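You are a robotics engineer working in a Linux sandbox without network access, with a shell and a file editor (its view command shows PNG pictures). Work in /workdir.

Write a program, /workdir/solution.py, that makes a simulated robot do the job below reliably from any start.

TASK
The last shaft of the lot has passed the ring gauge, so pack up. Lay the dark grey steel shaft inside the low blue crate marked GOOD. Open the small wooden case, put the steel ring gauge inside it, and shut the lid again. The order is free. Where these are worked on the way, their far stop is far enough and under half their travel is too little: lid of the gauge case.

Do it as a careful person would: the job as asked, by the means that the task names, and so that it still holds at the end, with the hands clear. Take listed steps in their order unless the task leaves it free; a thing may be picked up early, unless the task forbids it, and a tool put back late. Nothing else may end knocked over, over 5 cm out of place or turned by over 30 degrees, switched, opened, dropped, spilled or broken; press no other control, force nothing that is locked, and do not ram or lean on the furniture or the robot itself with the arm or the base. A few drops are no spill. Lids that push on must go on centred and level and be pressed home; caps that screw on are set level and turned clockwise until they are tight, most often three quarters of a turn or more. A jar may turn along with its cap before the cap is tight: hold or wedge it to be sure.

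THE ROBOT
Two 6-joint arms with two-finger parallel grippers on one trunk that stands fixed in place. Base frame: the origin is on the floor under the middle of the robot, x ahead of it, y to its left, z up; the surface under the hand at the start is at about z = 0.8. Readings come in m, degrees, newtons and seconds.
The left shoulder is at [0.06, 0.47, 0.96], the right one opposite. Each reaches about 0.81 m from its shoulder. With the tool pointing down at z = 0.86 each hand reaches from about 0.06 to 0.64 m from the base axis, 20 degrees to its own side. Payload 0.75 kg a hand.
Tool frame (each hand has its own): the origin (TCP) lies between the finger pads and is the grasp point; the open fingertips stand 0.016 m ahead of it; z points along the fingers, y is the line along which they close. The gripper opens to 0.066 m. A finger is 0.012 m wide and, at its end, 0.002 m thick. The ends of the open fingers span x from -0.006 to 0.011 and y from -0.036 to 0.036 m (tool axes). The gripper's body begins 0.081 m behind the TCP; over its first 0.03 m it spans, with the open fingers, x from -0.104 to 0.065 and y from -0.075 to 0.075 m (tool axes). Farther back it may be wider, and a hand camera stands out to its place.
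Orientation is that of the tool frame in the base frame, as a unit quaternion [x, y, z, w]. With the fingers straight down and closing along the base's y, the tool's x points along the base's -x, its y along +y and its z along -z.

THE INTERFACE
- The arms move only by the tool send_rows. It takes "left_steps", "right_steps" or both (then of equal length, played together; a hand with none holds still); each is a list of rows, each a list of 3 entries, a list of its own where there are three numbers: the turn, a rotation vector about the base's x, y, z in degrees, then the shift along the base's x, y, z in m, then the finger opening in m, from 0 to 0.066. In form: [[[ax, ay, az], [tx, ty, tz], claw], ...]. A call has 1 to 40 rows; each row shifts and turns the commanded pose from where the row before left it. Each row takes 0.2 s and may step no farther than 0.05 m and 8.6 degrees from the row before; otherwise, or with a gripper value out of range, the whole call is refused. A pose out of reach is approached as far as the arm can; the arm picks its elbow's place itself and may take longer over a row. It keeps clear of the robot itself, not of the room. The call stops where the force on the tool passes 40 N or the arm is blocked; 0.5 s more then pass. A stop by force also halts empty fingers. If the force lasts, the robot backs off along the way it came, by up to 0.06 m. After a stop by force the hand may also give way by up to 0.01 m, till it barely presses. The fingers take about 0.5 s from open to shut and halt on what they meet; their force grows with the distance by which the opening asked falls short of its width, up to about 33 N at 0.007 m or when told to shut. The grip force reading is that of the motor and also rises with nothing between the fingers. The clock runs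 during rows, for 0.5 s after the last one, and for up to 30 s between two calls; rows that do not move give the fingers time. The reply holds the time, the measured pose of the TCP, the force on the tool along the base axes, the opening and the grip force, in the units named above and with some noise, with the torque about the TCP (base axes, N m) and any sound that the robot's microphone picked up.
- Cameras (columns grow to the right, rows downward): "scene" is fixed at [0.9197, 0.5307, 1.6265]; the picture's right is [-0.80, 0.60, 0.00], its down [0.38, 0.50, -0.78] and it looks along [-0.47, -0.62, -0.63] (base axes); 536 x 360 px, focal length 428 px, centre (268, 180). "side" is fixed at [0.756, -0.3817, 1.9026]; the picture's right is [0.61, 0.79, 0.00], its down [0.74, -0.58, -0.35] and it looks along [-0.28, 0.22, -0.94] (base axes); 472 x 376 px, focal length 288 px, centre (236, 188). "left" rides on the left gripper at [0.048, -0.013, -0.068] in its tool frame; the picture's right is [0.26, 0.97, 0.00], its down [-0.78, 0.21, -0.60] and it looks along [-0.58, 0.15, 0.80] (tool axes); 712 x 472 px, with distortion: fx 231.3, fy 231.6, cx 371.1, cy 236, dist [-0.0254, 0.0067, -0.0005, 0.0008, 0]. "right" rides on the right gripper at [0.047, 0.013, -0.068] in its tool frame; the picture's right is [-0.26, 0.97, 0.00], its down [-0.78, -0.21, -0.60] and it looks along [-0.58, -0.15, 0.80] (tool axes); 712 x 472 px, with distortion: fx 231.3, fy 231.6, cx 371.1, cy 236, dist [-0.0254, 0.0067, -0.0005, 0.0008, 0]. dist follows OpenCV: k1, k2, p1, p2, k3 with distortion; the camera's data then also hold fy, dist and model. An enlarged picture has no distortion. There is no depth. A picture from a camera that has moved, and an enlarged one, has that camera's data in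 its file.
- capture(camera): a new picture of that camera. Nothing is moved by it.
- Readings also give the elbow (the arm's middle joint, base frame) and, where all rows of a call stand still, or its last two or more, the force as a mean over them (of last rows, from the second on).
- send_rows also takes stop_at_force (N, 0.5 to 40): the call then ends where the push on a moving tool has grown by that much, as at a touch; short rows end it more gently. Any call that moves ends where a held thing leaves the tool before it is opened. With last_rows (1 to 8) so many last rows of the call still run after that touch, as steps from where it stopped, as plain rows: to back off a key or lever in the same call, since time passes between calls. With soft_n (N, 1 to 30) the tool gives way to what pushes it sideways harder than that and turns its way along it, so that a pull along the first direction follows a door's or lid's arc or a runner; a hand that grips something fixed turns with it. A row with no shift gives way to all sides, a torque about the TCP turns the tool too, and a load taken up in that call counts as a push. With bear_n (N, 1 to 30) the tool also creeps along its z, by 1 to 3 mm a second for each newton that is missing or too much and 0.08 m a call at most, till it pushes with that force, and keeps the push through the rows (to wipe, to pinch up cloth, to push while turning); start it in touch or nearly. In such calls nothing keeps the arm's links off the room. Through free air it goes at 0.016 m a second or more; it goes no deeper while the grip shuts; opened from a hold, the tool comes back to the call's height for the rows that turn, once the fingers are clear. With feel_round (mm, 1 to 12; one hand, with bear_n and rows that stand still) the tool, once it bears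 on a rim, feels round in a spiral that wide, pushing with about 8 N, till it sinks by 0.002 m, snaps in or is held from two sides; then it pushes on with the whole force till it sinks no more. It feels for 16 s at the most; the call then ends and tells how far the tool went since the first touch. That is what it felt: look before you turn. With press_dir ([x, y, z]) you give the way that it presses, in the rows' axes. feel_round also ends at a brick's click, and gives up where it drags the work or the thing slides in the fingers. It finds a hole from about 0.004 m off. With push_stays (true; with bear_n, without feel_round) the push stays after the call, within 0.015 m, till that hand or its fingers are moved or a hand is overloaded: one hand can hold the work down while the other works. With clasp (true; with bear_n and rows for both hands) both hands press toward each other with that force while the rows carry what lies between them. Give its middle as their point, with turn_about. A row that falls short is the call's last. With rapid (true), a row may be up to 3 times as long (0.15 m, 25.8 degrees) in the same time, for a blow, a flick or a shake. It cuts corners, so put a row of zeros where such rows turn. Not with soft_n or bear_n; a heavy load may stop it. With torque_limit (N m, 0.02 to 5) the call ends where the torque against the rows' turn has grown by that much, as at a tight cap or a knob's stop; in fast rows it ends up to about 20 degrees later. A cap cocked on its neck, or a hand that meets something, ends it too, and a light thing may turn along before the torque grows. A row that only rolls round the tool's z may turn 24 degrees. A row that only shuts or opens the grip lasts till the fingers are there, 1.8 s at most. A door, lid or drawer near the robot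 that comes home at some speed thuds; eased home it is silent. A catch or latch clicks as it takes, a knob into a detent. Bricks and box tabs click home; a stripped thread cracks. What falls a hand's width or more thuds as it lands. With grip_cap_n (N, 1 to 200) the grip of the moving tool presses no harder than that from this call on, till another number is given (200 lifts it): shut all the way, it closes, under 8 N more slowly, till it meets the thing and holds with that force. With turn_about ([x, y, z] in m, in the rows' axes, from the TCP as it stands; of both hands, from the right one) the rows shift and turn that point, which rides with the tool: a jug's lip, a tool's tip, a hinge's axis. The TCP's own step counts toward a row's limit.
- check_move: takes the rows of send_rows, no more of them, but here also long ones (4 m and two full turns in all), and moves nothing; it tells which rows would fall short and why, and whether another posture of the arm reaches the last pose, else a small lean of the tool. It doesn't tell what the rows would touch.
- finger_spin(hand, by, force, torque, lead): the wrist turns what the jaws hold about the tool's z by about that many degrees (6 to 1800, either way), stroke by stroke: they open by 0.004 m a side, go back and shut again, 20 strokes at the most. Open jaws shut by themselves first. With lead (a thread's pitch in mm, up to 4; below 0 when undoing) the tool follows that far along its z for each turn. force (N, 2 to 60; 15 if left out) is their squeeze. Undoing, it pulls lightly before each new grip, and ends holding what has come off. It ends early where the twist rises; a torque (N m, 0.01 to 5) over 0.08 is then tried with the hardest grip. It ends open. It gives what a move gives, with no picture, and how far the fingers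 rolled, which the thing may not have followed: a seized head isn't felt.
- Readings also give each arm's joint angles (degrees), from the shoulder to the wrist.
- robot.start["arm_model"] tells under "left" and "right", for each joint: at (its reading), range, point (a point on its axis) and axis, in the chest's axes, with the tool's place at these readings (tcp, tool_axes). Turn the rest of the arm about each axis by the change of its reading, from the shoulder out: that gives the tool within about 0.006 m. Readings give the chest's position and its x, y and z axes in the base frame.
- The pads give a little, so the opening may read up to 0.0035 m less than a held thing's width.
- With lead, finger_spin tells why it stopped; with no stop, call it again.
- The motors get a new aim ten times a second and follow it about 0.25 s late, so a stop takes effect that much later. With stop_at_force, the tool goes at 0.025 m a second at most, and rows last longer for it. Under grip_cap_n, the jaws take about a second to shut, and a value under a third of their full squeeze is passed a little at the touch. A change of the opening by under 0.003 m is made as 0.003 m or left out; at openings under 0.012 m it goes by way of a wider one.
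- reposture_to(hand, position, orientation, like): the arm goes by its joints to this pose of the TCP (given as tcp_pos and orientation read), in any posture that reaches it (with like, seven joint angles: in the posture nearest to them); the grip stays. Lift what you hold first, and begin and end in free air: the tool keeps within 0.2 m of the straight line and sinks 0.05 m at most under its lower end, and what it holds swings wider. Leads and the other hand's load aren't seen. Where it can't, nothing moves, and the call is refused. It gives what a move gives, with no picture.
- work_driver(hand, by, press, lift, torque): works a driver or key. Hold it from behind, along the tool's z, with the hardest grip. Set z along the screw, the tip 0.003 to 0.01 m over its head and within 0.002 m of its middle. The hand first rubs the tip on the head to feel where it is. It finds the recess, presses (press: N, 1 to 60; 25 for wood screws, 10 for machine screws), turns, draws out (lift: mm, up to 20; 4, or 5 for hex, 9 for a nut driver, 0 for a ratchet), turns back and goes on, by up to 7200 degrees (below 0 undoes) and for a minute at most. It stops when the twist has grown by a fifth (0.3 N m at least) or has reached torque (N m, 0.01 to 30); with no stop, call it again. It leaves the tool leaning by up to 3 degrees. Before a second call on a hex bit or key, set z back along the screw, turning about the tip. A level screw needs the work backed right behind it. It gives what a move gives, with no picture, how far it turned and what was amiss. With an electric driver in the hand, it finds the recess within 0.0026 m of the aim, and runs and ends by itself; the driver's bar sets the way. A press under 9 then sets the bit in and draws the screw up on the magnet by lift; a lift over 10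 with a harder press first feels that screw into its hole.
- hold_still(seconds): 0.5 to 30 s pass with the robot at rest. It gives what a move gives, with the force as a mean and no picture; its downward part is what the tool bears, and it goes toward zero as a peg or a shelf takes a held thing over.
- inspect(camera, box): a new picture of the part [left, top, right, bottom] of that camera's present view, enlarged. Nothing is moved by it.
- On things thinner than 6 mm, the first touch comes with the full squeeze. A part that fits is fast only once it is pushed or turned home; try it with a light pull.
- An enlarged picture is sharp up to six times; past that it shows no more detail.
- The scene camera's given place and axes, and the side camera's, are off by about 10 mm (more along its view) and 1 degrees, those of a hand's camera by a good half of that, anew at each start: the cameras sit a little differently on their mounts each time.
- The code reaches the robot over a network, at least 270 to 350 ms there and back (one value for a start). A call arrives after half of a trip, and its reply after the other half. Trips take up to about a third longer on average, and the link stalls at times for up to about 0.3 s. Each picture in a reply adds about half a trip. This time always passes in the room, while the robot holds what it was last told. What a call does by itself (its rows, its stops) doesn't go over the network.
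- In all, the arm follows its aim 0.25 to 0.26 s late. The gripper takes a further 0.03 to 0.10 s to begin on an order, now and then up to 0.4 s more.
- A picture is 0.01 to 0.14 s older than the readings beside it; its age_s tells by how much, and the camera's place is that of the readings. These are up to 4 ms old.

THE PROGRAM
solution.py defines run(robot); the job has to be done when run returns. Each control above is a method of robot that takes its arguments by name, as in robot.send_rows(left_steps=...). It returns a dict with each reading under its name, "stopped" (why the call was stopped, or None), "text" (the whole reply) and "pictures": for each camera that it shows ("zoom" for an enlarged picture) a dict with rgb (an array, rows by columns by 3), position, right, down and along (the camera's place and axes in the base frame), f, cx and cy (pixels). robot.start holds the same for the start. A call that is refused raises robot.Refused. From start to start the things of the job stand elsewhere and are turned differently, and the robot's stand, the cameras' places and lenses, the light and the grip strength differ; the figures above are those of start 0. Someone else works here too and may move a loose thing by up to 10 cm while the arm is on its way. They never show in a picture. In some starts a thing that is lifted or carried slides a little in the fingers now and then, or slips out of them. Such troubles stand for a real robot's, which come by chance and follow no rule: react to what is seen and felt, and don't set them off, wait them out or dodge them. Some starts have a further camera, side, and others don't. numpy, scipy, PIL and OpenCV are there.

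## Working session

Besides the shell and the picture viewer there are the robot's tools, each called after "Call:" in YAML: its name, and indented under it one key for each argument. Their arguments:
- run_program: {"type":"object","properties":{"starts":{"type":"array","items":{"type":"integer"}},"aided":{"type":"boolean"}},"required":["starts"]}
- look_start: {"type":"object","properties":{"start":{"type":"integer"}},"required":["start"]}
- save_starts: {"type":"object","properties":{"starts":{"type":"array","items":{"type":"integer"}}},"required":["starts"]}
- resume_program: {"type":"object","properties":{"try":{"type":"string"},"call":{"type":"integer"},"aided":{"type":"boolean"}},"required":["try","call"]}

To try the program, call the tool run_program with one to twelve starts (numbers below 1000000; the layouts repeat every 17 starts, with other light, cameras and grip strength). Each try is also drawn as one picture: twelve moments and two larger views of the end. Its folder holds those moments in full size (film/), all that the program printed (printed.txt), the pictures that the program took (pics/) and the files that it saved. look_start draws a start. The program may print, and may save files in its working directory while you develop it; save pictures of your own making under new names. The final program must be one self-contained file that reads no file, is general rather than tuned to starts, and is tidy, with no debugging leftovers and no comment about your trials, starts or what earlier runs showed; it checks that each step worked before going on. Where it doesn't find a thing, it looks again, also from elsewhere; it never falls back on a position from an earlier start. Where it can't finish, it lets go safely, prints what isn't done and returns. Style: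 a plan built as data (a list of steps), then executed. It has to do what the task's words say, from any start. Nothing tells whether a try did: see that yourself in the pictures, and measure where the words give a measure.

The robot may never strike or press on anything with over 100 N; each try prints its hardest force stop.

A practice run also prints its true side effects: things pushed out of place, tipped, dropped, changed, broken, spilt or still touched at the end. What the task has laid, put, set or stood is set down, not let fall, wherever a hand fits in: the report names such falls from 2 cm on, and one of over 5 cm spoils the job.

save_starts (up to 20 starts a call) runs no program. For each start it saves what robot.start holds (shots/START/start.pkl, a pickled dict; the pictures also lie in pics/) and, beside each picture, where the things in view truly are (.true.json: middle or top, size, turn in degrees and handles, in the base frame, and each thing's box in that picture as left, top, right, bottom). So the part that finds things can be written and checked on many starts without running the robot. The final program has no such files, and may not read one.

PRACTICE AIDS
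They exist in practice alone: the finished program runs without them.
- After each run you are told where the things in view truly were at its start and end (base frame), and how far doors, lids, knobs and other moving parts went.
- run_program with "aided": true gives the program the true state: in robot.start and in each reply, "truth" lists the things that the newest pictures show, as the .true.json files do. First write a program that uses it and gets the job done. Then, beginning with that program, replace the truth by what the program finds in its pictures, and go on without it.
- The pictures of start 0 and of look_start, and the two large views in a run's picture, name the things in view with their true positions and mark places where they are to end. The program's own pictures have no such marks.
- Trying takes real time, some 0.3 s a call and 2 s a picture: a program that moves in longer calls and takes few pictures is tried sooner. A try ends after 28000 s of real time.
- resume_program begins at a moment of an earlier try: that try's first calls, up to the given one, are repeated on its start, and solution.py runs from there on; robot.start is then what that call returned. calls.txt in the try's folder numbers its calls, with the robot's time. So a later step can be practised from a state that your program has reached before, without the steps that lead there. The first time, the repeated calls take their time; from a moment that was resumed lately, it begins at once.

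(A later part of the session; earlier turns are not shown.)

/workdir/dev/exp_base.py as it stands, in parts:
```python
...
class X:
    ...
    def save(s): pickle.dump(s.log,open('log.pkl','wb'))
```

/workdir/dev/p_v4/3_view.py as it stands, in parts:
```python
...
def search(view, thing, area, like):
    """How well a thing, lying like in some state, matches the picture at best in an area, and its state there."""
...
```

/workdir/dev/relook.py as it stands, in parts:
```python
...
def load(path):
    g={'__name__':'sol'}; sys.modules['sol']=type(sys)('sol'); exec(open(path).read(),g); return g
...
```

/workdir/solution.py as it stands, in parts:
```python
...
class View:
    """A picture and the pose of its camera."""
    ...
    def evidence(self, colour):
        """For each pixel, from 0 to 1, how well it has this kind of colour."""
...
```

View /workdir/dev/m40003.png

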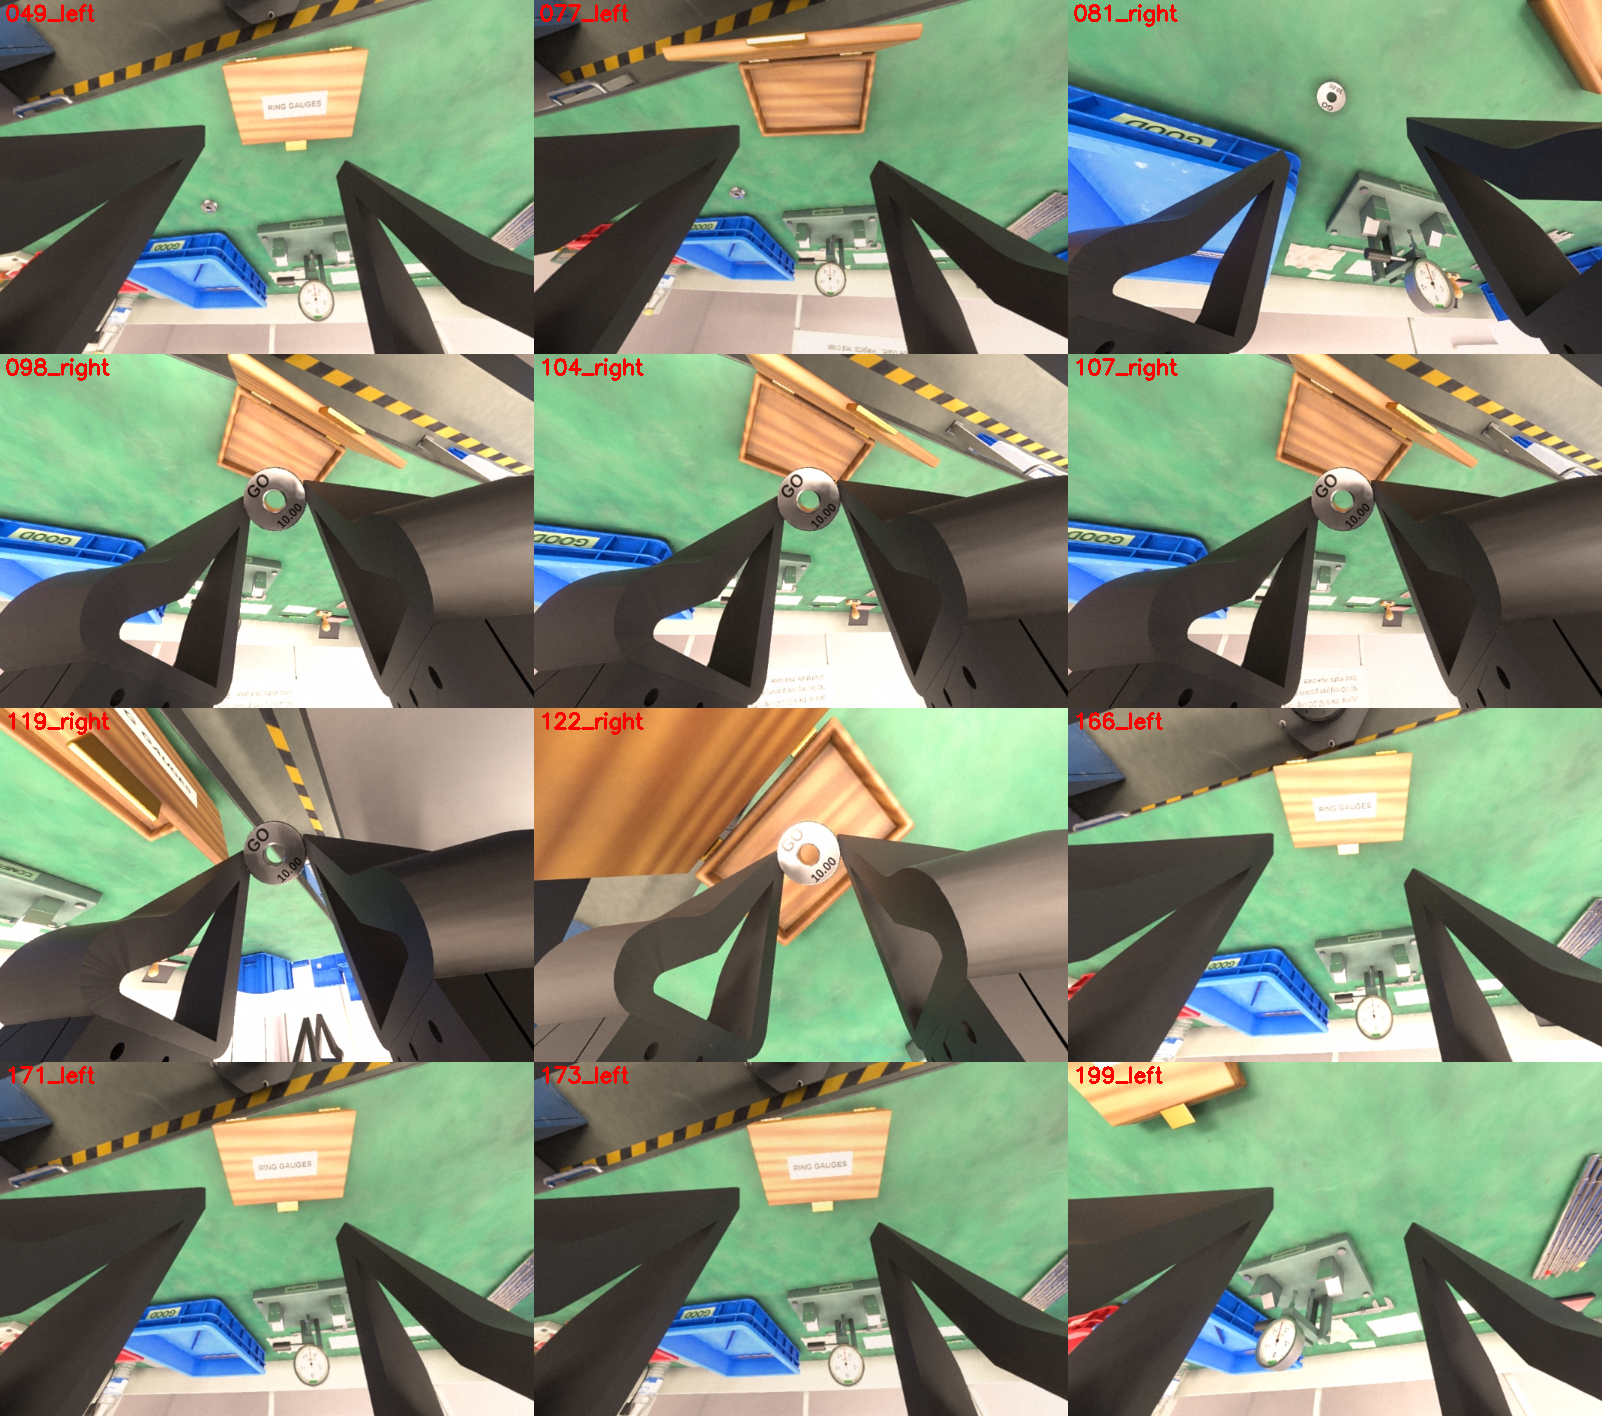

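```bash
cd /workdir && cat dev/rp.py dev/replay.py dev/relook.py dev/tail.py dev/build.sh | head -220; grep -n "#DEV" dev/p/*.py
```

```text
# rp.py rundir : replays a logged run through the current dev build, in /tmp/rp
import sys,os,shutil
sys.path.insert(0,'/workdir/dev'); from replay import Fake
d=os.path.abspath(sys.argv[1]); shutil.rmtree('/tmp/rp',ignore_errors=True); os.makedirs('/tmp/rp'); os.chdir('/tmp/rp')
g={'__name__':'sol'}; sys.modules['sol']=type(sys)('sol'); exec(open('/workdir/solution.py').read(),g); g['run'](Fake(d))
import sys,pickle,os,io,contextlib
class End(Exception): pass
class Fake:
    class Refused(Exception): pass
    def __init__(s,d): s.start,s.log=pickle.load(open(d+'/log.pkl','rb')); s.k=0
    def __getattr__(s,name):
        def call(**kw):
            if s.k>=len(s.log) or s.log[s.k][0]!=name: raise End((s.k,name))
            s.k+=1; return s.log[s.k-1][2]
        return call
# relook.py [-v] [-t thing] rundirs : runs the logged looks through the current dev build (overlays in /tmp/rl/<run>/ov)
import sys,os,shutil,pickle,io,contextlib,numpy as np
sys.path.insert(0,'/workdir/dev'); from replay import Fake, End
def load(path):
    g={'__name__':'sol'}; sys.modules['sol']=type(sys)('sol'); exec(open(path).read(),g); return g
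def events(d):
    f=d+'/events.pkl'
    if os.path.exists(f): return pickle.load(open(f,'rb'))
    g=load(d+'/solution.py'); S,A=g['Scene'],g['Arm']; ev=[]; fake=Fake(d); look,expect,cal=S.look,S.expect,A.calibrate
    def l(s,arm,thing,spot,in_doubt=False):
        L=arm.load; new=hasattr(s,'unsettled'); ev.append(('look',arm.side,fake.k,arm.opening,L and (L.thing if new else L).name,L and (L.points if new else arm.load_points),thing.name,np.array(spot),in_doubt,(arm,thing) in s.seen,new and thing in s.unsettled)); return look(s,arm,thing,spot,in_doubt)
    def e(s,thing,state,belief=None):
        if belief is None: ev.append(('expect',thing.name,np.array(state)))
        return expect(s,thing,state,belief)
    def c(s): ev.append(('cal',s.side,fake.k,s.joints,s.opening)); return cal(s)
    S.look,S.expect,A.calibrate=l,e,c
    os.makedirs('/tmp/ev',exist_ok=True); os.chdir('/tmp/ev'); g['run'](fake); pickle.dump(ev,open(f,'wb')); return ev
args=sys.argv[1:]; verbose='-v' in args; only=args[args.index('-t')+1] if '-t' in args else None
for d in [os.path.abspath(a) for a in args if os.path.isdir(a)]:
    ev=events(d); w='/tmp/rl/'+os.path.basename(d); shutil.rmtree(w,ignore_errors=True); os.makedirs(w); os.chdir(w)
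    g=load('/workdir/solution.py'); fake=Fake(d); rec=g['REC']=g['Rec'](fake); job=g['Job'](rec); T={t.name:t for t in g['THINGS']}; arms={a.side:a for a in job.arms}
    print('==',os.path.basename(d))
    def seek(k,arm):
        for c,kw,r in fake.log[fake.k:k]:
            rec.note(r)
            if c!='capture': arm.read(r)
        last=next(r for c,kw,r in fake.log[k-1::-1] if c!='capture'); arm.read(last)
        fake.k=k; rec.n=sum(c=='capture' for c,_,_ in fake.log[:k])
    for e in ev:
        buf=io.StringIO()
        with contextlib.redirect_stdout(buf):
            if e[0]=='expect':
                if e[1]=='case' and e[2][3]>0: job.scene.unsettled.add(T['case'])
                job.scene.expect(T[e[1]],e[2] if len(e[2])==6 else np.r_[e[2],job.scene.floor(T[e[1]],e[2]),0]); continue
            arm=arms[e[1]]
            if e[2]>=len(fake.log): break
            seek(e[2],arm)
            if e[0]=='cal': arm.calibrate(); continue
            if "-q" in args and rec.n>9: break
            arm.load=e[4] and g['Load'](T[e[4]],(0,0),e[5]); thing=T[e[6]]
            if len(e)>10 and thing.name!='case': (job.scene.unsettled.add if e[10] else job.scene.unsettled.discard)(thing)
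            if not e[9]: job.scene.seen.discard((arm,thing))
            z=arm.hand()[2,3]; ok=job.scene.look(arm,thing,e[7],e[8])
        if only and not thing.name.startswith(only): continue
        lines=[l for l in buf.getvalue().split('\n') if l.startswith('M#') or (verbose and 'search' in l)]
        if verbose: print('\n'.join(' '.join(l.split()) for l in lines))
        else: print('#%d'%rec.n,arm.side[0],thing.name[:5],'ok' if ok else 'NO',' '.join(l.split()[3][0]+l.split()[4][1:] if l.split()[4][0]=='0' else l.split()[3][0]+'1' for l in [l.replace('ring  ','ring ').replace('dial  ','dial ') for l in lines]),' '.join(g['describe'](job.scene[thing],thing).split('yaw')[1].split()[1:]) if ok else '')


# ================= development only
import sys, pickle, os, traceback, time
np.set_printoptions(precision=1, suppress=True, linewidth=200)
TRUTH = {}; REC = None
NAMES = {"shaft": "dark steel shaft", "ring gauge": "10 mm GO ring gauge", "case": "wooden gauge case", "crate": "crate for good shafts"}
class Rec:
    def __init__(s, r):
        s.r, s.start, s.Refused, s.log, s.n, s.last = r, r.start, r.Refused, [], 0, r.start
        s.note(r.start)
    def note(s, rep):
        done = set()
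        for t in rep.get("truth", []):
            old = TRUTH.setdefault(t["name"], {})
            if t["name"] in NAMES.values() and t["name"] not in done:
                done.add(t["name"]); b = np.array(t.get("centre") or t.get("top")); n = t["name"][-10:]
                side = next((k for k in ("left", "right") if k + "_tcp_pos" in rep and rep[k + "_opening"] < 0.033 and rep[k + "_grasp_force"] > 15 and "c" not in t["name"] and np.linalg.norm(b - rep[k + "_tcp_pos"]) < 0.06), None)
                if side:
                    rel = Rotation.from_quat(rep[side + "_orientation"]).inv().apply(b - rep[side + "_tcp_pos"]) * 1000
                    if old.get("rel") is None or np.linalg.norm(rel - old["rel"]) > 3: print("   INHAND", n, rel, "at", b * 1000, t.get("foot_top_z"), "t", rep.get("time_s")); old["rel"] = rel
                    old["pos"] = b
                elif "time_s" in rep:
                    if old.get("pos") is not None and np.linalg.norm((b - old["pos"])[:2 if "crate" in t["name"] else 3]) > 0.004: print("   MOVED", n, old["pos"] * 1000, "->", b * 1000, "yaw", old.get("yaw"), t.get("yaw"), "t", rep.get("time_s")); old["pos"] = b
                    old.setdefault("pos", b); old["rel"] = None
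            old.update(t)
    def __getattr__(s, name):
        def call(**kw):
            rep = getattr(s.r, name)(**kw); s.note(rep); s.log.append((name, kw, rep))
            if name != "capture":
                s.last = rep
                for l in rep["text"].split("\n"):
                    if "short" in l or "sound" in l: print("   !", l[:200])
            else: s.n += 1
            return rep
        return call
_follow, _measure, _grip, _run, _search, _cal, _send = Arm.follow, Scene.measure, Arm.grip, run, search, Arm.calibrate, Arm.send
def lidtruth(s):
    t = TRUTH.get(NAMES["case"])
    return "case %s %s lid %s" % (np.array(t["centre"]) * 1000, t["yaw"], TRUTH.get("lid of the gauge case", {}).get("now")) if t and 0.024 < s.opening < 0.0295 and not s.load and s.claw == 0 else ""
def fa(a): return "[%.0f %.0f %.0f | %.0f %.0f %.0f]" % (*(a[:3] * 1000), *np.degrees(a[3:]))
_rows = Arm.rows_between
def rows_between(s, a, b):
    j = np.degrees(b)
    if j[4] < 5 or abs(j[3]) > 105 or abs(j[5]) > 168: print("   WRIST", s.side, j[3:])
    return _rows(s, a, b)
Arm.rows_between = rows_between
def follow(s, aims, **kw):
    try: return _follow(s, aims, **kw)
    finally:
        e = s.aim() - aims[-1]; e[3:] = wrapped(e[3:]); L = REC.last
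        print("  t%.0f" % L["time_s"], "c%d" % len(REC.log), s.side[0], "->", fa(aims[-1]), "e", e[:3] * 1000, "F", np.round(L[s.side + "_contact_force"]).astype(int), "op %.1f" % (s.opening * 1000), "G" if kw else "", lidtruth(s), "STOP " + L["stopped"][:90] if L["stopped"] else "")
def grip(s, *a, **kw):
    r = _grip(s, *a, **kw); L = REC.last
    print("  grip", s.side[0], a, "op %.1f" % (s.opening * 1000), "gf", L[s.side + "_grasp_force"], "F", np.round(L[s.side + "_contact_force"]).astype(int), fa(s.aim()), "STOP " + L["stopped"][:90] if L["stopped"] else ""); return r
def calibrate(s):
    return _cal(s)
def search(view, thing, *a, **kw):
    r = _search(view, thing, *a, **kw); print("  search", thing.name, "%.2f" % r[0], np.round(r[1][:2] * 1000), "%.0f %.0f" % tuple(np.degrees(r[1][2:4]))); return r
def describe(b, thing):
    out = "at %s yaw %.1f" % (b[:2] * 1000, np.degrees(b[2])) + (" lid %.1f" % np.degrees(b[3]) if thing is CASE else " z %.1f tilt %.1f" % (805 + 1000 * b[4], np.degrees(b[5])) if min(abs(b[4] - k) for k in (0, .006, .014)) > 2e-4 else "")
    t = TRUTH.get(NAMES.get(thing.name))
    if t:
        out += " off %s" % ((b[:2] - (t.get("centre") or t["top"])[:2]) * 1000)
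        if thing is not RING: out += " %.1f" % np.degrees(wrapped(b[2] - np.radians(t["yaw"] - (0 if thing is SHAFT else 90)), 2 * np.pi if thing is CASE else np.pi))
        if " z " in out: out += " truez %.0f" % (1000 * t["centre"][2])
        if thing is CASE: out += " truelid %s" % TRUTH.get("lid of the gauge case", {}).get("now")
    return out
COUNT = {}
def measure(s, arm, view, thing, guess=None, *a, **kw):
    r = _measure(s, arm, view, thing, guess, *a, **kw); o = s.report["outline"]; n = REC.n
    COUNT[n] = k = COUNT.get(n, 0) + 1
    im = cv2.resize(view.lens["rgb"][..., ::-1], None, fx=2, fy=2, interpolation=cv2.INTER_CUBIC)
    for u, v in o: cv2.circle(im, (int(round(2 * u + .5)), int(round(2 * v + .5))), 2, (255, 0, 255), -1)
    os.makedirs("ov", exist_ok=True); cv2.imwrite("ov/%02d_%d_%s.jpg" % (n, k, thing.name[:4]), im, [1, 80])
    print("M#%d_%d" % (n, k), arm.side[0], thing.name[:5], "stay" if guess is None else "free", "%.2f" % r[0], describe(r[1][thing], thing), "dz %.1f" % (1000 * (arm.hand(r[1].marginal(arm.errors)[0])[2, 3] - arm.hand()[2, 3])))
    return r
Arm.follow, Scene.measure, Arm.grip, Arm.calibrate = follow, measure, grip, calibrate
def run(robot):
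    global REC
    class Tee:
        def __init__(s): s.f, s.o = open("out.txt", "w"), sys.stdout
        def write(s, x):
            s.f.write(x)
            if x.startswith(tuple(p.words + ":" for p in PLAN) + ("Not done",)): s.o.write(x + "\n")
        def flush(s): s.f.flush()
    sys.stdout = t = Tee(); REC = Rec(robot); t0 = time.process_time()
    try: _run(REC)
    except Exception: print(traceback.format_exc()); t.o.write("EXCEPTION\n")
    finally:
        print("cpu %.0f" % (time.process_time() - t0)); t.flush(); sys.stdout = t.o; pickle.dump((robot.start, REC.log), open("log.pkl", "wb"))
cd /workdir
if [ "$1" = final ]; then cat dev/p/[0-9]_*.py | grep -v '#DEV' > solution.py; else cat dev/p/[0-9]_*.py dev/tail.py > solution.py; fi
if [ "$1" = lid ]; then echo 'PLAN = [PLAN[0], PLAN[1], PLAN[3], PLAN[5]]; TRIES = 4' >> solution.py; fi
if [ "$1" = shaft ]; then echo 'PLAN = PLAN[:3]; TRIES = 3' >> solution.py; fi
python3 -m py_compile solution.py && wc -l solution.py
dev/p/4_arm.py:298:        print("  mount", self.side, [round(fit[1], 2) for fit in fits])  #DEV
dev/p/5_job.py:89:        self.report = dict(outline=view.project(locate(values, outline(values)[0])))  #DEV
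dev/p/5_job.py:229:    print("route %.1f" % cost, route[0].side, round(route[1] / DEG), route[2][0] and route[2][0].name)  #DEV
dev/p/5_job.py:263:    print("swing %.1f" % cost, choice[0].side, np.degrees([state[LID], choice[1]]), np.degrees(choice[2]))  #DEV
dev/p/5_job.py:393:        print("grasp %.1f" % cost, np.degrees(aim[3:]))  #DEV
dev/p/5_job.py:416:        print("berth %.1f" % cost, aim[:3] * 1000, np.degrees(aim[3:]))  #DEV
dev/p/5_job.py:575:        print("STEP", step.words)  #DEV
```

```bash
cd /workdir && cat > dev/t_wood.py <<'E'
import sys,json,cv2,numpy as np
sys.path.insert(0,'/workdir')
import solution as S
d='runs/033_start40003/pics/'
names=['049_left','077_left','098_right','166_left','171_left','122_right']
ims=[]
for n in names:
    im=cv2.imread(d+n+'.png'); pic=json.load(open(d+n+'.json')); pic['rgb']=im[...,::-1]
    v=S.View(pic,np.eye(4)); e=v.evidence('wood')
    o=np.hstack([im,cv2.cvtColor((e*255).astype(np.uint8),cv2.COLOR_GRAY2BGR)])
    ims.append(cv2.resize(o,(900,298)))
cv2.imwrite('dev/m40003b.png',np.vstack([np.hstack(ims[i:i+2]) for i in range(0,6,2)]))
E
python3 dev/t_wood.py
```

```text
(no output)
```

View /workdir/dev/m40003b.png

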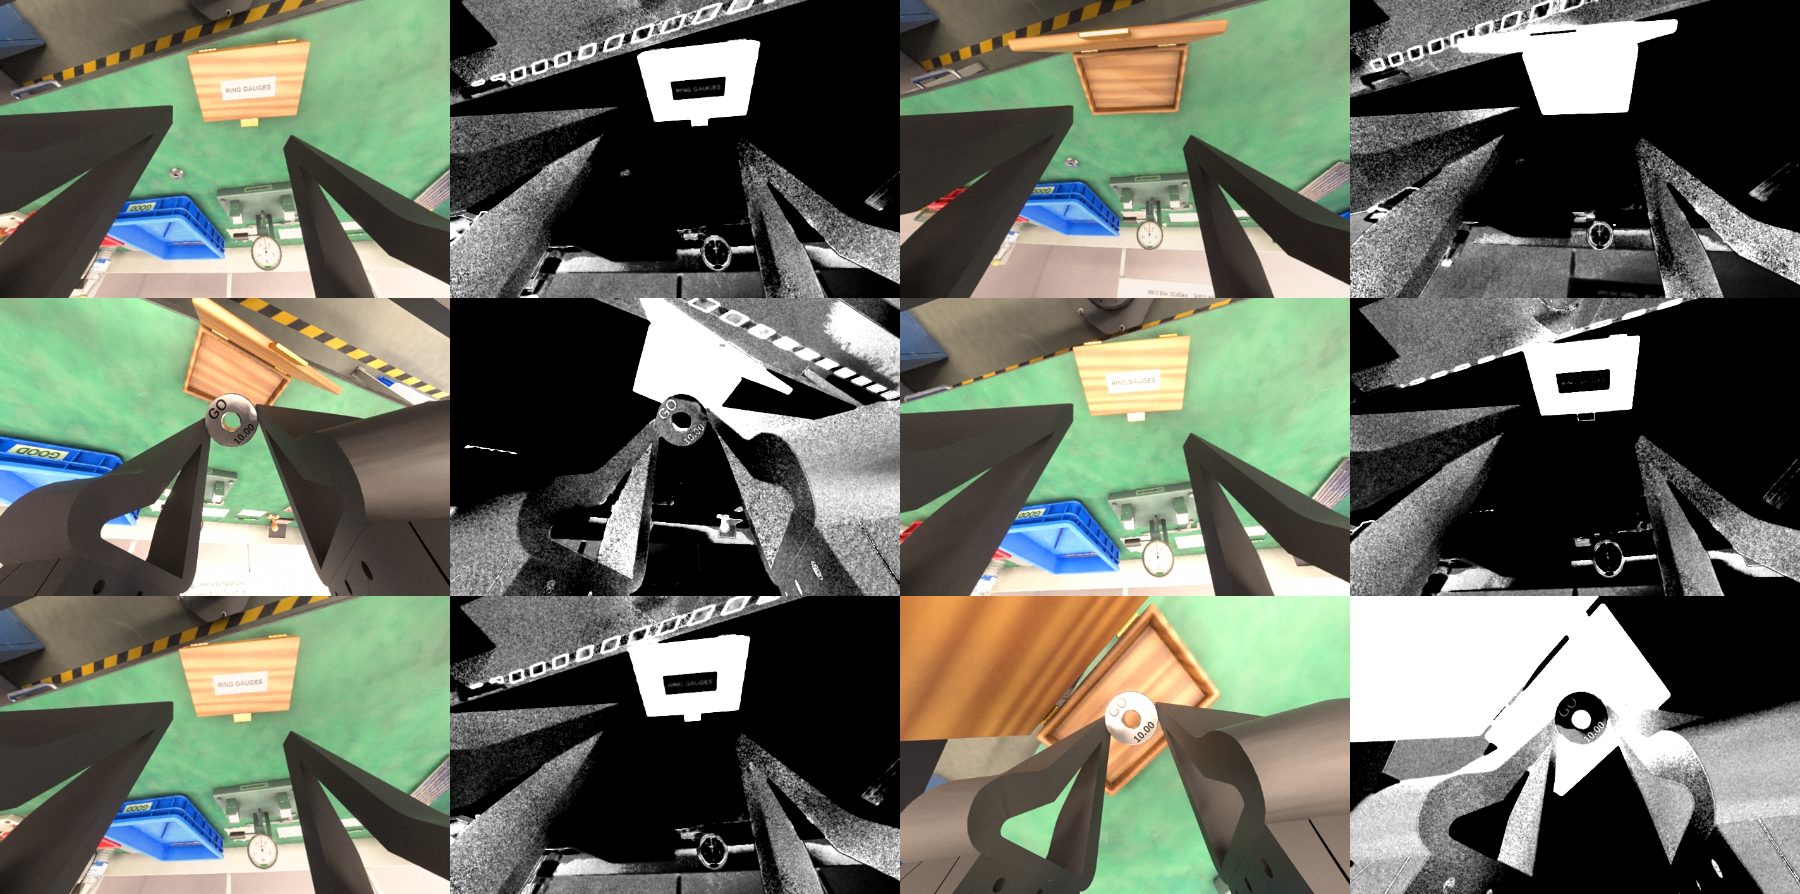

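```bash
cd /workdir && cat > dev/t_cast.py <<'E'
import glob,cv2,numpy as np,re,os,sys
seen={}
for f in sorted(glob.glob('runs/*/pics/000_left.png'))+sorted(glob.glob('shots/*/pics/*left.png')):
    s=re.search(r'start(\d+)|shots/(\d+)',f); s=s.group(1) or s.group(2)
    if 'resum' in f: continue
    seen.setdefault(int(s),f)
rows=[]
for s,f in seen.items():
    r=[s]
    for cam in ('left','right','scene','side'):
        g=f.replace('left.png',cam+'.png')
        if not os.path.exists(g): r+=[np.nan]*3; continue
        im=cv2.GaussianBlur(cv2.imread(g)[...,::-1].astype(np.float32),(0,0),2)
        mx,mn=im.max(2),im.min(2); m=((mx-mn)/(mx+1)<0.3)&(mx<235)&(mx>25)&(im[...,1]-im[...,0]<0.08*mx)
        p=im[m]; gr=(im[...,1]-im[...,0]>0.15*mx)&(im[...,1]>im[...,2]+3)
        r+=[np.median(p[:,0]/p[:,1]),np.median(p[:,2]/p[:,1]),np.median(im[...,1][gr])]
    rows.append(r)
a=np.array(rows); np.save('dev/cast.npy',a)
np.set_printoptions(precision=2,suppress=True,linewidth=200)
print(len(a)); print(np.nanpercentile(a[:,1:],[0,5,25,50,75,95,100],axis=0))
o=np.argsort(-(a[:,1]+a[:,4]))
print(a[o[:8]]); print(a[o[-5:]]); print('no side',a[np.isnan(a[:,10]),0])
E
python3 dev/t_cast.py; ls runs | wc -l; ls runs/*/log.pkl | wc -l; ls shots | wc -l; df -h /workdir | tail -1
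```

```text
102
[[  0.93   0.9  105.25   0.94   0.91 129.58   0.93   0.9  113.15   0.95   0.9  103.33]
 [  0.95   0.92 133.14   0.97   0.92 140.16   0.97   0.91 121.62   0.96   0.91 114.14]
 [  0.98   0.95 148.14   1.     0.97 162.79   1.     0.95 142.17   0.99   0.95 138.4 ]
 [  1.01   0.98 165.18   1.02   0.99 181.08   1.02   0.98 165.58   1.02   0.97 148.9 ]
 [  1.05   1.02 176.95   1.05   1.01 192.28   1.04   1.   179.36   1.04   0.99 161.81]
 [  1.08   1.08 199.41   1.07   1.06 213.61   1.08   1.04 197.36   1.07   1.04 184.88]
 [  1.11   1.11 206.4    1.14   1.1  247.79   1.09   1.07 251.42   1.09   1.06 225.42]]
[[ 40003.        1.08      0.91    181.4       1.13      0.91    203.22      1.07      0.93    196.96      1.05      0.93    134.67]
 [    47.        1.06      0.98    138.91      1.14      0.92    166.56      1.        1.      148.04      1.03      0.95    115.55]
 [   348.        1.09      0.94    175.47      1.07      0.95    181.47      1.07      0.95    166.2       1.07      0.93    141.89]
 [    81.        1.06      0.94    175.82      1.09      0.95    173.03      1.09      0.96    138.95      1.07      0.94    156.55]
 [271828.        1.07      0.94    163.93      1.06      0.96    190.57      1.04      0.97    172.74      1.05      0.95    168.67]
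 [   369.        1.08      0.97    163.25      1.05      1.01    205.23      1.04      0.98    156.23      1.04      1.01    174.76]
 [    29.        1.08      0.92    121.29      1.04      0.98    184.89      1.01      0.93    121.36      1.02      0.96    126.38]
 [   219.        1.06      0.94    162.84      1.06      0.94    180.7       1.09      0.91    160.92      1.05      0.92    142.  ]]
[[  2.     0.93   1.06 168.17   1.01   1.01 164.97   1.04   0.96 131.93   1.02   0.96 131.5 ]
 [214.     0.96   1.03 160.63   0.97   1.01 154.86   0.95   1.02 144.78   0.97   0.98 113.53]
 [349.     0.98   1.04 135.21   0.94   1.1  152.93   0.95   1.02 120.97   0.96   1.04 149.78]
 [356.     0.97   1.04 171.66   0.95   1.03 178.84   1.     1.01 163.33   1.02   0.96 115.43]
 [  0.     0.94   1.09 165.35   0.96   1.07 182.65   0.98   1.   179.53   1.02   0.98 138.65]]
no side []
127
117
34
/dev/vda        252G  7.9G   74G  10% /
```

Call:
save_starts:
  starts: [600,601,602,603,604,605,606,607,608,609,610,611,612,613,614,615,616,617,618,619]

```text
shots/600: start.pkl, pics/000_scene.true.json, pics/000_right.true.json, pics/000_left.true.json, pics/000_side.true.json
shots/601: start.pkl, pics/000_scene.true.json, pics/000_right.true.json, pics/000_left.true.json, pics/000_side.true.json
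shots/602: start.pkl, pics/000_scene.true.json, pics/000_right.true.json, pics/000_left.true.json, pics/000_side.true.json
shots/603: start.pkl, pics/000_scene.true.json, pics/000_right.true.json, pics/000_left.true.json, pics/000_side.true.json
shots/604: start.pkl, pics/000_scene.true.json, pics/000_right.true.json, pics/000_left.true.json, pics/000_side.true.json
shots/605: start.pkl, pics/000_scene.true.json, pics/000_right.true.json, pics/000_left.true.json, pics/000_side.true.json
shots/606: start.pkl, pics/000_scene.true.json, pics/000_right.true.json, pics/000_left.true.json, pics/000_side.true.json
shots/607: start.pkl, pics/000_scene.true.json, pics/000_right.true.json, pics/000_left.true.json, pics/000_side.true.json
shots/608: start.pkl, pics/000_scene.true.json, pics/000_right.true.json, pics/000_left.true.json, pics/000_side.true.json
shots/609: start.pkl, pics/000_scene.true.json, pics/000_right.true.json, pics/000_left.true.json, pics/000_side.true.json
shots/610: start.pkl, pics/000_scene.true.json, pics/000_right.true.json, pics/000_left.true.json, pics/000_side.true.json
shots/611: start.pkl, pics/000_scene.true.json, pics/000_right.true.json, pics/000_left.true.json, pics/000_side.true.json
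shots/612: start.pkl, pics/000_scene.true.json, pics/000_right.true.json, pics/000_left.true.json, pics/000_side.true.json
shots/613: start.pkl, pics/000_scene.true.json, pics/000_right.true.json, pics/000_left.true.json, pics/000_side.true.json
shots/614: start.pkl, pics/000_scene.true.json, pics/000_right.true.json, pics/000_left.true.json, pics/000_side.true.json
shots/615: start.pkl, pics/000_scene.true.json, pics/000_right.true.json, pics/000_left.true.json, pics/000_side.true.json
shots/616: start.pkl, pics/000_scene.true.json, pics/000_right.true.json, pics/000_left.true.json, pics/000_side.true.json
shots/617: start.pkl, pics/000_scene.true.json, pics/000_right.true.json, pics/000_left.true.json, pics/000_side.true.json
shots/618: start.pkl, pics/000_scene.true.json, pics/000_right.true.json, pics/000_left.true.json, pics/000_side.true.json
shots/619: start.pkl, pics/000_scene.true.json, pics/000_right.true.json, pics/000_left.true.json, pics/000_side.true.json
```

```bash
cd /workdir && nproc && cp -r dev/p dev/p_v5 && cp solution.py dev/solution_v5.py && bash dev/build.sh && ls -d runs/*/log.pkl | cut -d/ -f2 | tr '\n' ' ' && cat > dev/t_cast2.py <<'E'
import glob,cv2,numpy as np,sys
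np.set_printoptions(precision=2,suppress=True,linewidth=220)
def est(f):
    im=cv2.GaussianBlur(cv2.imread(f)[...,::-1].astype(np.float32),(0,0),0.6)
    mx,mn=im.max(2),im.min(2); m=((mx-mn)<0.3*mx)&(mx<235)&(mx>25)&(im[...,1]-im[...,0]<0.08*mx)
    p=im[m]; return np.median(p[:,0]/p[:,1]),np.median(p[:,2]/p[:,1]),m.mean()
for d in sys.argv[1:]:
    for cam in ('left','right','scene','side'):
        a=np.array([est(f) for f in sorted(glob.glob(d+'/pics/*_%s.png'%cam))])
        print(d[-8:],cam); print((a.T*100).round().astype(int))
E
python3 dev/t_cast2.py runs/033_start40003 runs/033_start40001
```

```text
2
1478 solution.py
002_start0 004_start0 004_start10 004_start4 004_start7 005_start4 006_start13 007_start0 008_start0 009_start0 010_start0 012_start0 013_start0 014_start1 014_start2 014_start3 014_start5 015_start1 015_start10 015_start13 015_start14 015_start6 015_start8 016_start1 016_start10 016_start2 016_start6 017_start12 017_start13 017_start30 018_start47 018_start64 018_start81 018_start98 019_start106 019_start109 019_start111 019_start113 019_start114 019_start117 019_start118 019_start81 020_start123456 020_start20411 020_start271828 020_start31415 020_start500003 020_start5032 020_start654321 020_start7027 020_start77777 020_start999331 021_start204 021_start205 021_start206 021_start207 021_start208 021_start209 022_start205 022_start206 022_start207 022_start208 022_start209 023_start209 023_start219 023_start22 024_start209 024_start215 024_start218 024_start219 024_start22 025_start209 025_start218 025_start219 025_start22 026_start2 027_start206 027_start207 027_start209 027_start210 027_start211 027_start212 028_start206 028_start207 028_start209 028_start210 028_start211 028_start212 029_start206 029_start207 029_start209 029_start213 029_start214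 029_start216 030_start340 030_start341 030_start342 030_start343 030_start344 030_start345 030_start346 030_start347 030_start348 031_start349 031_start350 031_start351 031_start352 031_start353 031_start354 031_start355 031_start356 032_start358 032_start359 032_start360 032_start368 032_start369 032_start370 art40003 left
[[108 108 110 107 108 112 111 111 111 111 112 112 109 110 110 109 109 111]
 [ 91  90  89  88  87  89  89  89  89  89  91  91  89  89  89  89  90  90]
 [ 42  42  44  30  30  46  38  48  42  48  47  46  42  45  46  52  51  34]]
art40003 right
[[113 111 113 110 110 110 112 112 113 109 110 100 100 113 113 113 113 114 112 113 113 113 113 112 110 114 110 111]
 [ 91  92  94  91  91  91  90  94  93  95  91  87  86  90  89  89  90  91  89  91  91  88  90  91  91  94  93  92]
 [ 48  39  35  42  34  32  43  43  40  31  44  35  29  51  50  50  60  60  59  61  64  40  47  57  49  28  30  38]]
art40003 scene
[[107 107 107 107 107]
 [ 92  93  92  92  92]
 [ 41  42  41  41  42]]
art40003 side
[[105 105 105 105 105]
 [ 92  93  93  92  92]
 [ 42  43  42  42  42]]
art40001 left
[[101 103 101 100 100 101 102 102 102 102 101 102 101 101 101 102 102 101]
 [101 100 103 101  99 104 103 103 104 104 104 102 102 104 104 104 104 103]
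 [ 39  35  53  50  43  57  37  37  27  27  61  54  42  57  57  48  46  50]]
art40001 right
[[100 101 103 101 100  98 101 101 102 100]
 [103 104 106 103 105 104 107 107 106 105]
 [ 31  34  26  27  20  19  29  35  30  23]]
art40001 scene
[[104 104]
 [100 100]
 [ 39  38]]
art40001 side
[[ 99  99]
 [105 105]
 [ 37  36]]
```

Call:
run_program:
  starts: [40003]
  aided: true

```text
start 40003: the program ran to its end; ended at 372 s after 133 calls; force stops 0; side effects: none; picture: runs/035_start40003/film.png
truly, at the start (base frame, m): dark steel shaft middle [0.39, -0.239, 0.805], turned 15.0 degrees; crate for good shafts top [0.78, -0.32, 0.814], turned -90.0 degrees; lid of the gauge case middle [0.329, 0.037, 0.824], turned to -0.0 degrees (shut 0.0, open 105.0); 10 mm GO ring gauge middle [0.493, -0.163, 0.805], turned -97.0 degrees; gauge case top [0.328, 0.037, 0.806], turned 83.0 degrees; wooden gauge case middle [0.328, 0.037, 0.81], turned 83.0 degrees; dial needle middle [0.614, 0.02, 0.931], turned to -0.1 degrees (shut 0.0, open 576.0); dial arm middle [0.638, 0.016, 0.925], turned to -0.0 degrees (shut 0.0, open 100.0); dial plunger middle [0.625, 0.02, 0.874], slid to -0.0 (shut 0.0, open 0.008)
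truly, at the end (base frame, m): dark steel shaft middle [0.753, -0.347, 0.819], turned 40.0 degrees; crate for good shafts top [0.78, -0.32, 0.814], turned -90.0 degrees; lid of the gauge case middle [0.323, 0.037, 0.824], turned to -0.0 degrees (shut 0.0, open 105.0); gauge case top [0.322, 0.037, 0.806], turned 82.0 degrees; right bench drawer middle [0.443, -0.48, 0.652], slid to 0.0 (shut 0.0, open 0.34); steel shaft middle [0.697, 0.475, 0.805], turned 180.0 degrees; steel shaft middle [0.701, 0.444, 0.805], turned -180.0 degrees; steel shaft middle [0.698, 0.496, 0.805], turned -180.0 degrees; steel shaft middle [0.697, 0.506, 0.805], turned -180.0 degrees; wooden gauge case middle [0.322, 0.037, 0.81], turned 82.0 degrees; steel shaft middle [0.709, 0.454, 0.805], turned -180.0 degrees; red-marked steel shaft middle [0.712, 0.465, 0.805], turned -180.0 degrees; steel shaft middle [0.712, 0.486, 0.805], turned -180.0 degrees; yellow-marked steel shaft middle [0.707, 0.515, 0.805], turned 180.0 degrees; reject crate middle [0.67, -0.64, 0.837], turned -90.0 degrees
truly, parts that move: lid of the gauge case turns from 0 (shut) to 105 (open) degrees: -0 at the start, -0 to 105 on the way, -0 at the end; dial needle turns from 0 (shut) to 576 (open) degrees: -0.1 at the start, -0.1 to -0.1 on the way, -0.1 at the end; dial arm turns from 0 (shut) to 100 (open) degrees: -0 at the start, -0 to -0 on the way, -0 at the end; dial plunger slides from 0 (shut) to 8 (open) mm: -0 at the start, -0 to -0 on the way, -0 at the end; right bench drawer slides from 0 (shut) to 340 (open) mm: 0 at the start, 0 to 0 on the way, 0 at the end; sliding jaw of the caliper slides from 0 (shut) to 130 (open) mm: 20 at the start, 20 to 20 on the way, 20 at the end
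```

```bash
cd /workdir && grep "M#.*case\|search case" runs/035_start40003/out.txt | cut -c1-130 | head -90; time python3 dev/relook.py runs/035_start40003
```

```text
  search case 0.74 [327.  60.] -10 0
  search case 0.91 [324.  21.] -6 0
M#12_1 l case free 0.68 at [329.8  35.5] yaw -9.2 lid -0.0 off [ 1.8 -1.5] -2.2 truelid -0.0 dz -1.8
  search case 0.92 [330.  45.] -4 0
M#12_2 l case free 0.68 at [333.5  39.7] yaw -8.6 lid -0.0 off [5.5 2.7] -1.6 truelid -0.0 dz -1.8
M#12_3 l case free 0.58 at [334.3  36. ] yaw 170.9 lid 0.0 off [ 6.3 -1. ] 177.9 truelid -0.0 dz -2.3
M#12_4 l case free 0.58 at [335.5  37. ] yaw 171.1 lid 0.0 off [ 7.5 -0. ] 178.1 truelid -0.0 dz -2.3
M#13_1 l case stay 1.00 at [328.6  39.1] yaw -8.6 lid -0.0 off [0.6 2.1] -1.6 truelid -0.0 dz 0.0
M#14_1 l case stay 1.00 at [329.1  38.9] yaw -8.5 lid -0.0 off [1.1 1.9] -1.5 truelid -0.0 dz 0.2
M#15_1 l case stay 0.69 at [324.9  40.6] yaw -8.5 lid 103.9 off [-1.1  3.6] -0.5 truelid 105.0 dz -1.3
M#15_2 l case free 0.68 at [324.6  39.3] yaw -8.1 lid 103.8 off [-1.4  2.3] -0.1 truelid 105.0 dz -2.0
  search case 0.99 [329.  30.] -11 104
M#15_3 l case free 0.68 at [323.6  38.4] yaw -8.3 lid 103.8 off [-2.4  1.4] -0.3 truelid 105.0 dz -2.0
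  search case 0.63 [314.  42.] -11 0
M#15_4 l case free 0.27 at [319.7  34.2] yaw -3.8 lid 9.8 off [-6.3 -2.8] 4.2 truelid 105.0 dz 9.9
  search case 0.99 [329.  30.] -11 104
M#15_5 l case free 0.68 at [323.6  38.4] yaw -8.3 lid 103.8 off [-2.4  1.4] -0.3 truelid 105.0 dz -2.0
  search case 0.83 [314.  30.] -11 75
M#15_6 l case free 0.18 at [311.7  24.1] yaw -4.0 lid 76.0 off [-14.3 -12.9] 4.0 truelid 105.0 dz -10.9
  search case 0.79 [314.  33.] -11 40
M#15_7 l case free 0.39 at [312.4  36. ] yaw -9.2 lid 20.2 off [-13.6  -1. ] -1.2 truelid 105.0 dz 3.3
M#17_1 r case free 0.70 at [321.1  47.1] yaw -8.3 lid 103.8 off [-4.9 10.1] -0.3 truelid 105.0 dz -2.4
  search case 1.00 [325.  47.] -6 104
M#17_2 r case free 0.70 at [320.7  47.5] yaw -8.2 lid 103.8 off [-5.3 10.5] -0.2 truelid 105.0 dz -2.4
  search case 0.48 [310.  53.] -34 0
M#17_3 r case free 0.13 at [314.6  49.4] yaw -18.4 lid -6.3 off [-11.4  12.4] -10.4 truelid 105.0 dz 0.1
  search case 1.00 [325.  47.] -6 104
M#17_4 r case free 0.70 at [320.7  47.5] yaw -8.2 lid 103.8 off [-5.3 10.5] -0.2 truelid 105.0 dz -2.4
  search case 0.91 [322.  59.] 10 75
M#17_5 r case free 0.19 at [316.   52.3] yaw 7.3 lid 70.4 off [-10.   15.3] 15.3 truelid 105.0 dz -1.2
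  search case 0.87 [313.  50.] -6 40
M#17_6 r case free 0.28 at [305.7  49.8] yaw -4.2 lid 40.7 off [-20.3  12.8] 3.8 truelid 105.0 dz -3.1
M#20_1 r case stay 0.57 at [320.4  45.5] yaw -8.5 lid 103.7 off [-5.6  8.5] -0.5 truelid 105.0 dz -1.8
M#20_2 r case free 0.57 at [319.5  46. ] yaw -8.6 lid 103.5 off [-6.5  9. ] -0.6 truelid 105.0 dz -2.0
  search case 0.67 [324.  45.] -6 104
M#20_3 r case free 0.57 at [319.7  45.9] yaw -8.6 lid 103.5 off [-6.3  8.9] -0.6 truelid 105.0 dz -2.0
  search case 0.44 [300.  48.] -2 0
M#20_4 r case free 0.37 at [300.6  46.3] yaw -10.3 lid 3.4 off [-25.4   9.3] -2.3 truelid 105.0 dz 2.0
  search case 0.67 [324.  45.] -6 104
M#20_5 r case free 0.57 at [319.7  45.9] yaw -8.6 lid 103.5 off [-6.3  8.9] -0.6 truelid 105.0 dz -2.0
  search case 0.64 [327.  21.] -82 75
M#20_6 r case free 0.38 at [319.6  20.2] yaw -98.3 lid 82.1 off [ -6.4 -16.8] -90.3 truelid 105.0 dz -3.2
  search case 0.67 [336.  24.] -90 40
M#20_7 r case free 0.31 at [322.4  19.7] yaw -98.4 lid 39.7 off [ -3.6 -17.3] -90.4 truelid 105.0 dz -1.2
  search case 1.00 [333.  57.] -6 104
  search case 0.43 [333.  60.] -6 0
  search case 1.00 [333.  57.] -6 104
  search case 0.99 [330.  57.] -10 75
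  search case 0.98 [297.  33.] -90 40
  search case 0.99 [324.  24.] -6 104
  search case 0.40 [324.  21.] -6 0
  search case 0.99 [324.  24.] -6 104
  search case 0.98 [294.   6.] -98 75
  search case 0.99 [297.   6.] -94 40
M#23_1 r case stay 0.65 at [320.4  45.6] yaw -8.5 lid 103.7 off [-5.6  8.6] -0.5 truelid 105.0 dz -2.2
M#23_2 r case free 0.65 at [320.   46.4] yaw -8.6 lid 103.6 off [-6.   9.4] -0.6 truelid 105.0 dz -2.4
  search case 0.69 [327.  51.] -6 104
M#23_3 r case free 0.65 at [320.4  46.5] yaw -8.6 lid 103.6 off [-5.6  9.5] -0.6 truelid 105.0 dz -2.4
  search case 0.51 [306.  45.] -6 0
M#23_4 r case free 0.51 at [304.1  47.5] yaw -8.7 lid 0.8 off [-21.9  10.5] -0.7 truelid 105.0 dz 3.6
  search case 0.69 [327.  51.] -6 104
M#23_5 r case free 0.65 at [320.4  46.5] yaw -8.6 lid 103.6 off [-5.6  9.5] -0.6 truelid 105.0 dz -2.4
  search case 0.65 [333.  27.] -78 75
M#23_6 r case free 0.39 at [322.5  20.5] yaw -98.0 lid 80.5 off [ -3.5 -16.5] -90.0 truelid 105.0 dz -2.3
  search case 0.66 [333.  24.] -90 40
M#23_7 r case free 0.34 at [323.6  19.8] yaw -98.2 lid 39.4 off [ -2.4 -17.2] -90.2 truelid 105.0 dz -1.3
M#23_8 r case free 0.30 at [309.7  42.9] yaw 174.6 lid 0.9 off [-16.3   5.9] -177.4 truelid 105.0 dz -3.4
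M#24_1 r case stay 0.64 at [320.3  45.4] yaw -8.5 lid 103.7 off [-5.7  8.4] -0.5 truelid 105.0 dz -2.1
M#24_2 r case free 0.66 at [319.6  45.5] yaw -8.5 lid 103.6 off [-6.4  8.5] -0.5 truelid 105.0 dz -2.3
  search case 0.72 [327.  45.] -6 104
M#24_3 r case free 0.66 at [320.3  45.2] yaw -8.5 lid 103.6 off [-5.7  8.2] -0.5 truelid 105.0 dz -2.3
  search case 0.54 [303.  48.] -2 0
M#24_4 r case free 0.35 at [309.5  53.7] yaw -4.5 lid 14.7 off [-16.5  16.7] 3.5 truelid 105.0 dz 8.7
  search case 0.72 [327.  45.] -6 104
M#24_5 r case free 0.66 at [320.3  45.2] yaw -8.5 lid 103.6 off [-5.7  8.2] -0.5 truelid 105.0 dz -2.3
  search case 0.66 [327.  27.] -70 75
M#24_6 r case free 0.17 at [323.7  23.7] yaw -87.5 lid 81.0 off [ -2.3 -13.3] -79.5 truelid 105.0 dz -1.6
  search case 0.68 [324.  27.] -70 40
M#24_7 r case free 0.33 at [318.1  24.2] yaw -97.9 lid 38.0 off [ -7.9 -12.8] -89.9 truelid 105.0 dz 5.7
M#25_1 r case stay 0.91 at [320.6  42. ] yaw -9.1 lid 103.9 off [-5.4  5. ] -1.1 truelid 105.0 dz 2.7
M#27_1 l case stay 0.63 at [321.3  40. ] yaw -9.0 lid 103.9 off [-2.7  5. ] -1.0 truelid 105.0 dz -1.2
M#27_2 l case free 0.63 at [322.9  37.4] yaw -8.4 lid 104.2 off [-1.1  2.4] -0.4 truelid 105.0 dz -1.1
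  search case 0.97 [327.  30.] -7 104
M#27_3 l case free 0.63 at [323.2  37. ] yaw -8.4 lid 104.2 off [-0.8  2. ] -0.4 truelid 105.0 dz -1.1
  search case 0.67 [312.  42.] -7 0
M#27_4 l case free 0.30 at [320.7  30.8] yaw -5.1 lid 7.0 off [-3.3 -4.2] 2.9 truelid 105.0 dz 9.5
  search case 0.97 [327.  30.] -7 104
M#27_5 l case free 0.63 at [323.2  37. ] yaw -8.4 lid 104.2 off [-0.8  2. ] -0.4 truelid 105.0 dz -1.1
  search case 0.83 [321.  30.] -3 75
M#27_6 l case free 0.15 at [317.6  27.3] yaw -3.3 lid 75.2 off [-6.4 -7.7] 4.7 truelid 105.0 dz -5.0
== 035_start40003
#5 r crate ok f.99 f.99 off [ 0.5 -5.9] -1.1
#6 r shaft ok f.95 f.92 off [7.4 5.9] -0.7
#7 r shaft ok s1 off [7.4 8.2] -0.0
#8 r shaft ok s1 off [8.3 8.7] 0.0
#9 r crate ok s.87 off [ 5.7 -0.7] -0.4
#10 r shaft ok s.98 off [8.3 1. ] -0.6
#11 r crate ok s1 off [ 4.8 -0.4] -0.4
#12 l case ok f.68 f.68 f.58 f.58 lid -0.0 off [ 1.8 -1.5] -2.2 truelid -0.0
#13 l case ok s1 lid -0.0 off [0.6 2.1] -1.6 truelid -0.0
#14 l case ok s1 lid -0.0 off [1.1 1.9] -1.5 truelid -0.0
#15 l case ok s.69 f.68 f.68 f.27 f.68 f.18 f.39 lid 103.9 off [-1.1 3.6] -0.5 truelid 105.0
#16 r ring  ok f1 f1 off [1.7 6.7]
#17 r case ok f.70 f.70 f.13 f.70 f.19 f.28 lid 103.8 off [-4.9 10.1] -0.3 truelid 105.0
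#18 r ring  ok s1 off [-0.4 5.8]
#19 r ring  ok s1 off [-1.2 5.3]
#20 r case NO s.57 f.57 f.57 f.37 f.57 f.38 f.31 
#23 r case NO s.65 f.65 f.65 f.51 f.65 f.39 f.34 f.30 
#24 r case ok s.64 f.66 f.66 f.35 f.66 f.17 f.33 lid 103.7 off [-5.7 8.4] -0.5 truelid 105.0
#25 r case ok s.91 lid 103.9 off [-5.4 5. ] -1.1 truelid 105.0
#26 l ring  ok f1 f1 off [0.5 1.4]
#27 l case NO s.63 f.63 f.63 f.30 f.63 f.15 f.43 
#30 l case ok s.66 f.65 f.65 f.26 f.65 f.19 f.44 lid 103.9 off [-3.1 5.1] -0.9 truelid 105.0
#31 l case NO s.64 f.65 f.65 f.30 f.65 f.16 f.38 
#34 l case ok s.67 f.68 f.67 f.30 f.67 f.16 f.39 lid 103.9 off [-3.5 5.1] -0.8 truelid 105.0
#35 l case ok s.78 f.77 f.77 lid 104.1 off [-2.8 3.9] -0.6 truelid 105.0
#36 l case ok s.80 f.83 f.13 lid 104.2 off [-2.7 3.7] -0.5 truelid 105.0
#37 l case NO s.64 f.64 f.64 f.64 f.20 f.34 f.64 f.55 f.55 f.55 f.55 f.55 
#40 l case ok s.65 f.65 f.65 f.64 f.27 f.37 f.66 f.58 f.58 f.58 f.58 f.58 lid -0.4 off [-2.3 1. ] -1.0 truelid -0.0
real	1m57.631s
user	2m2.701s
sys	0m0.584s
```

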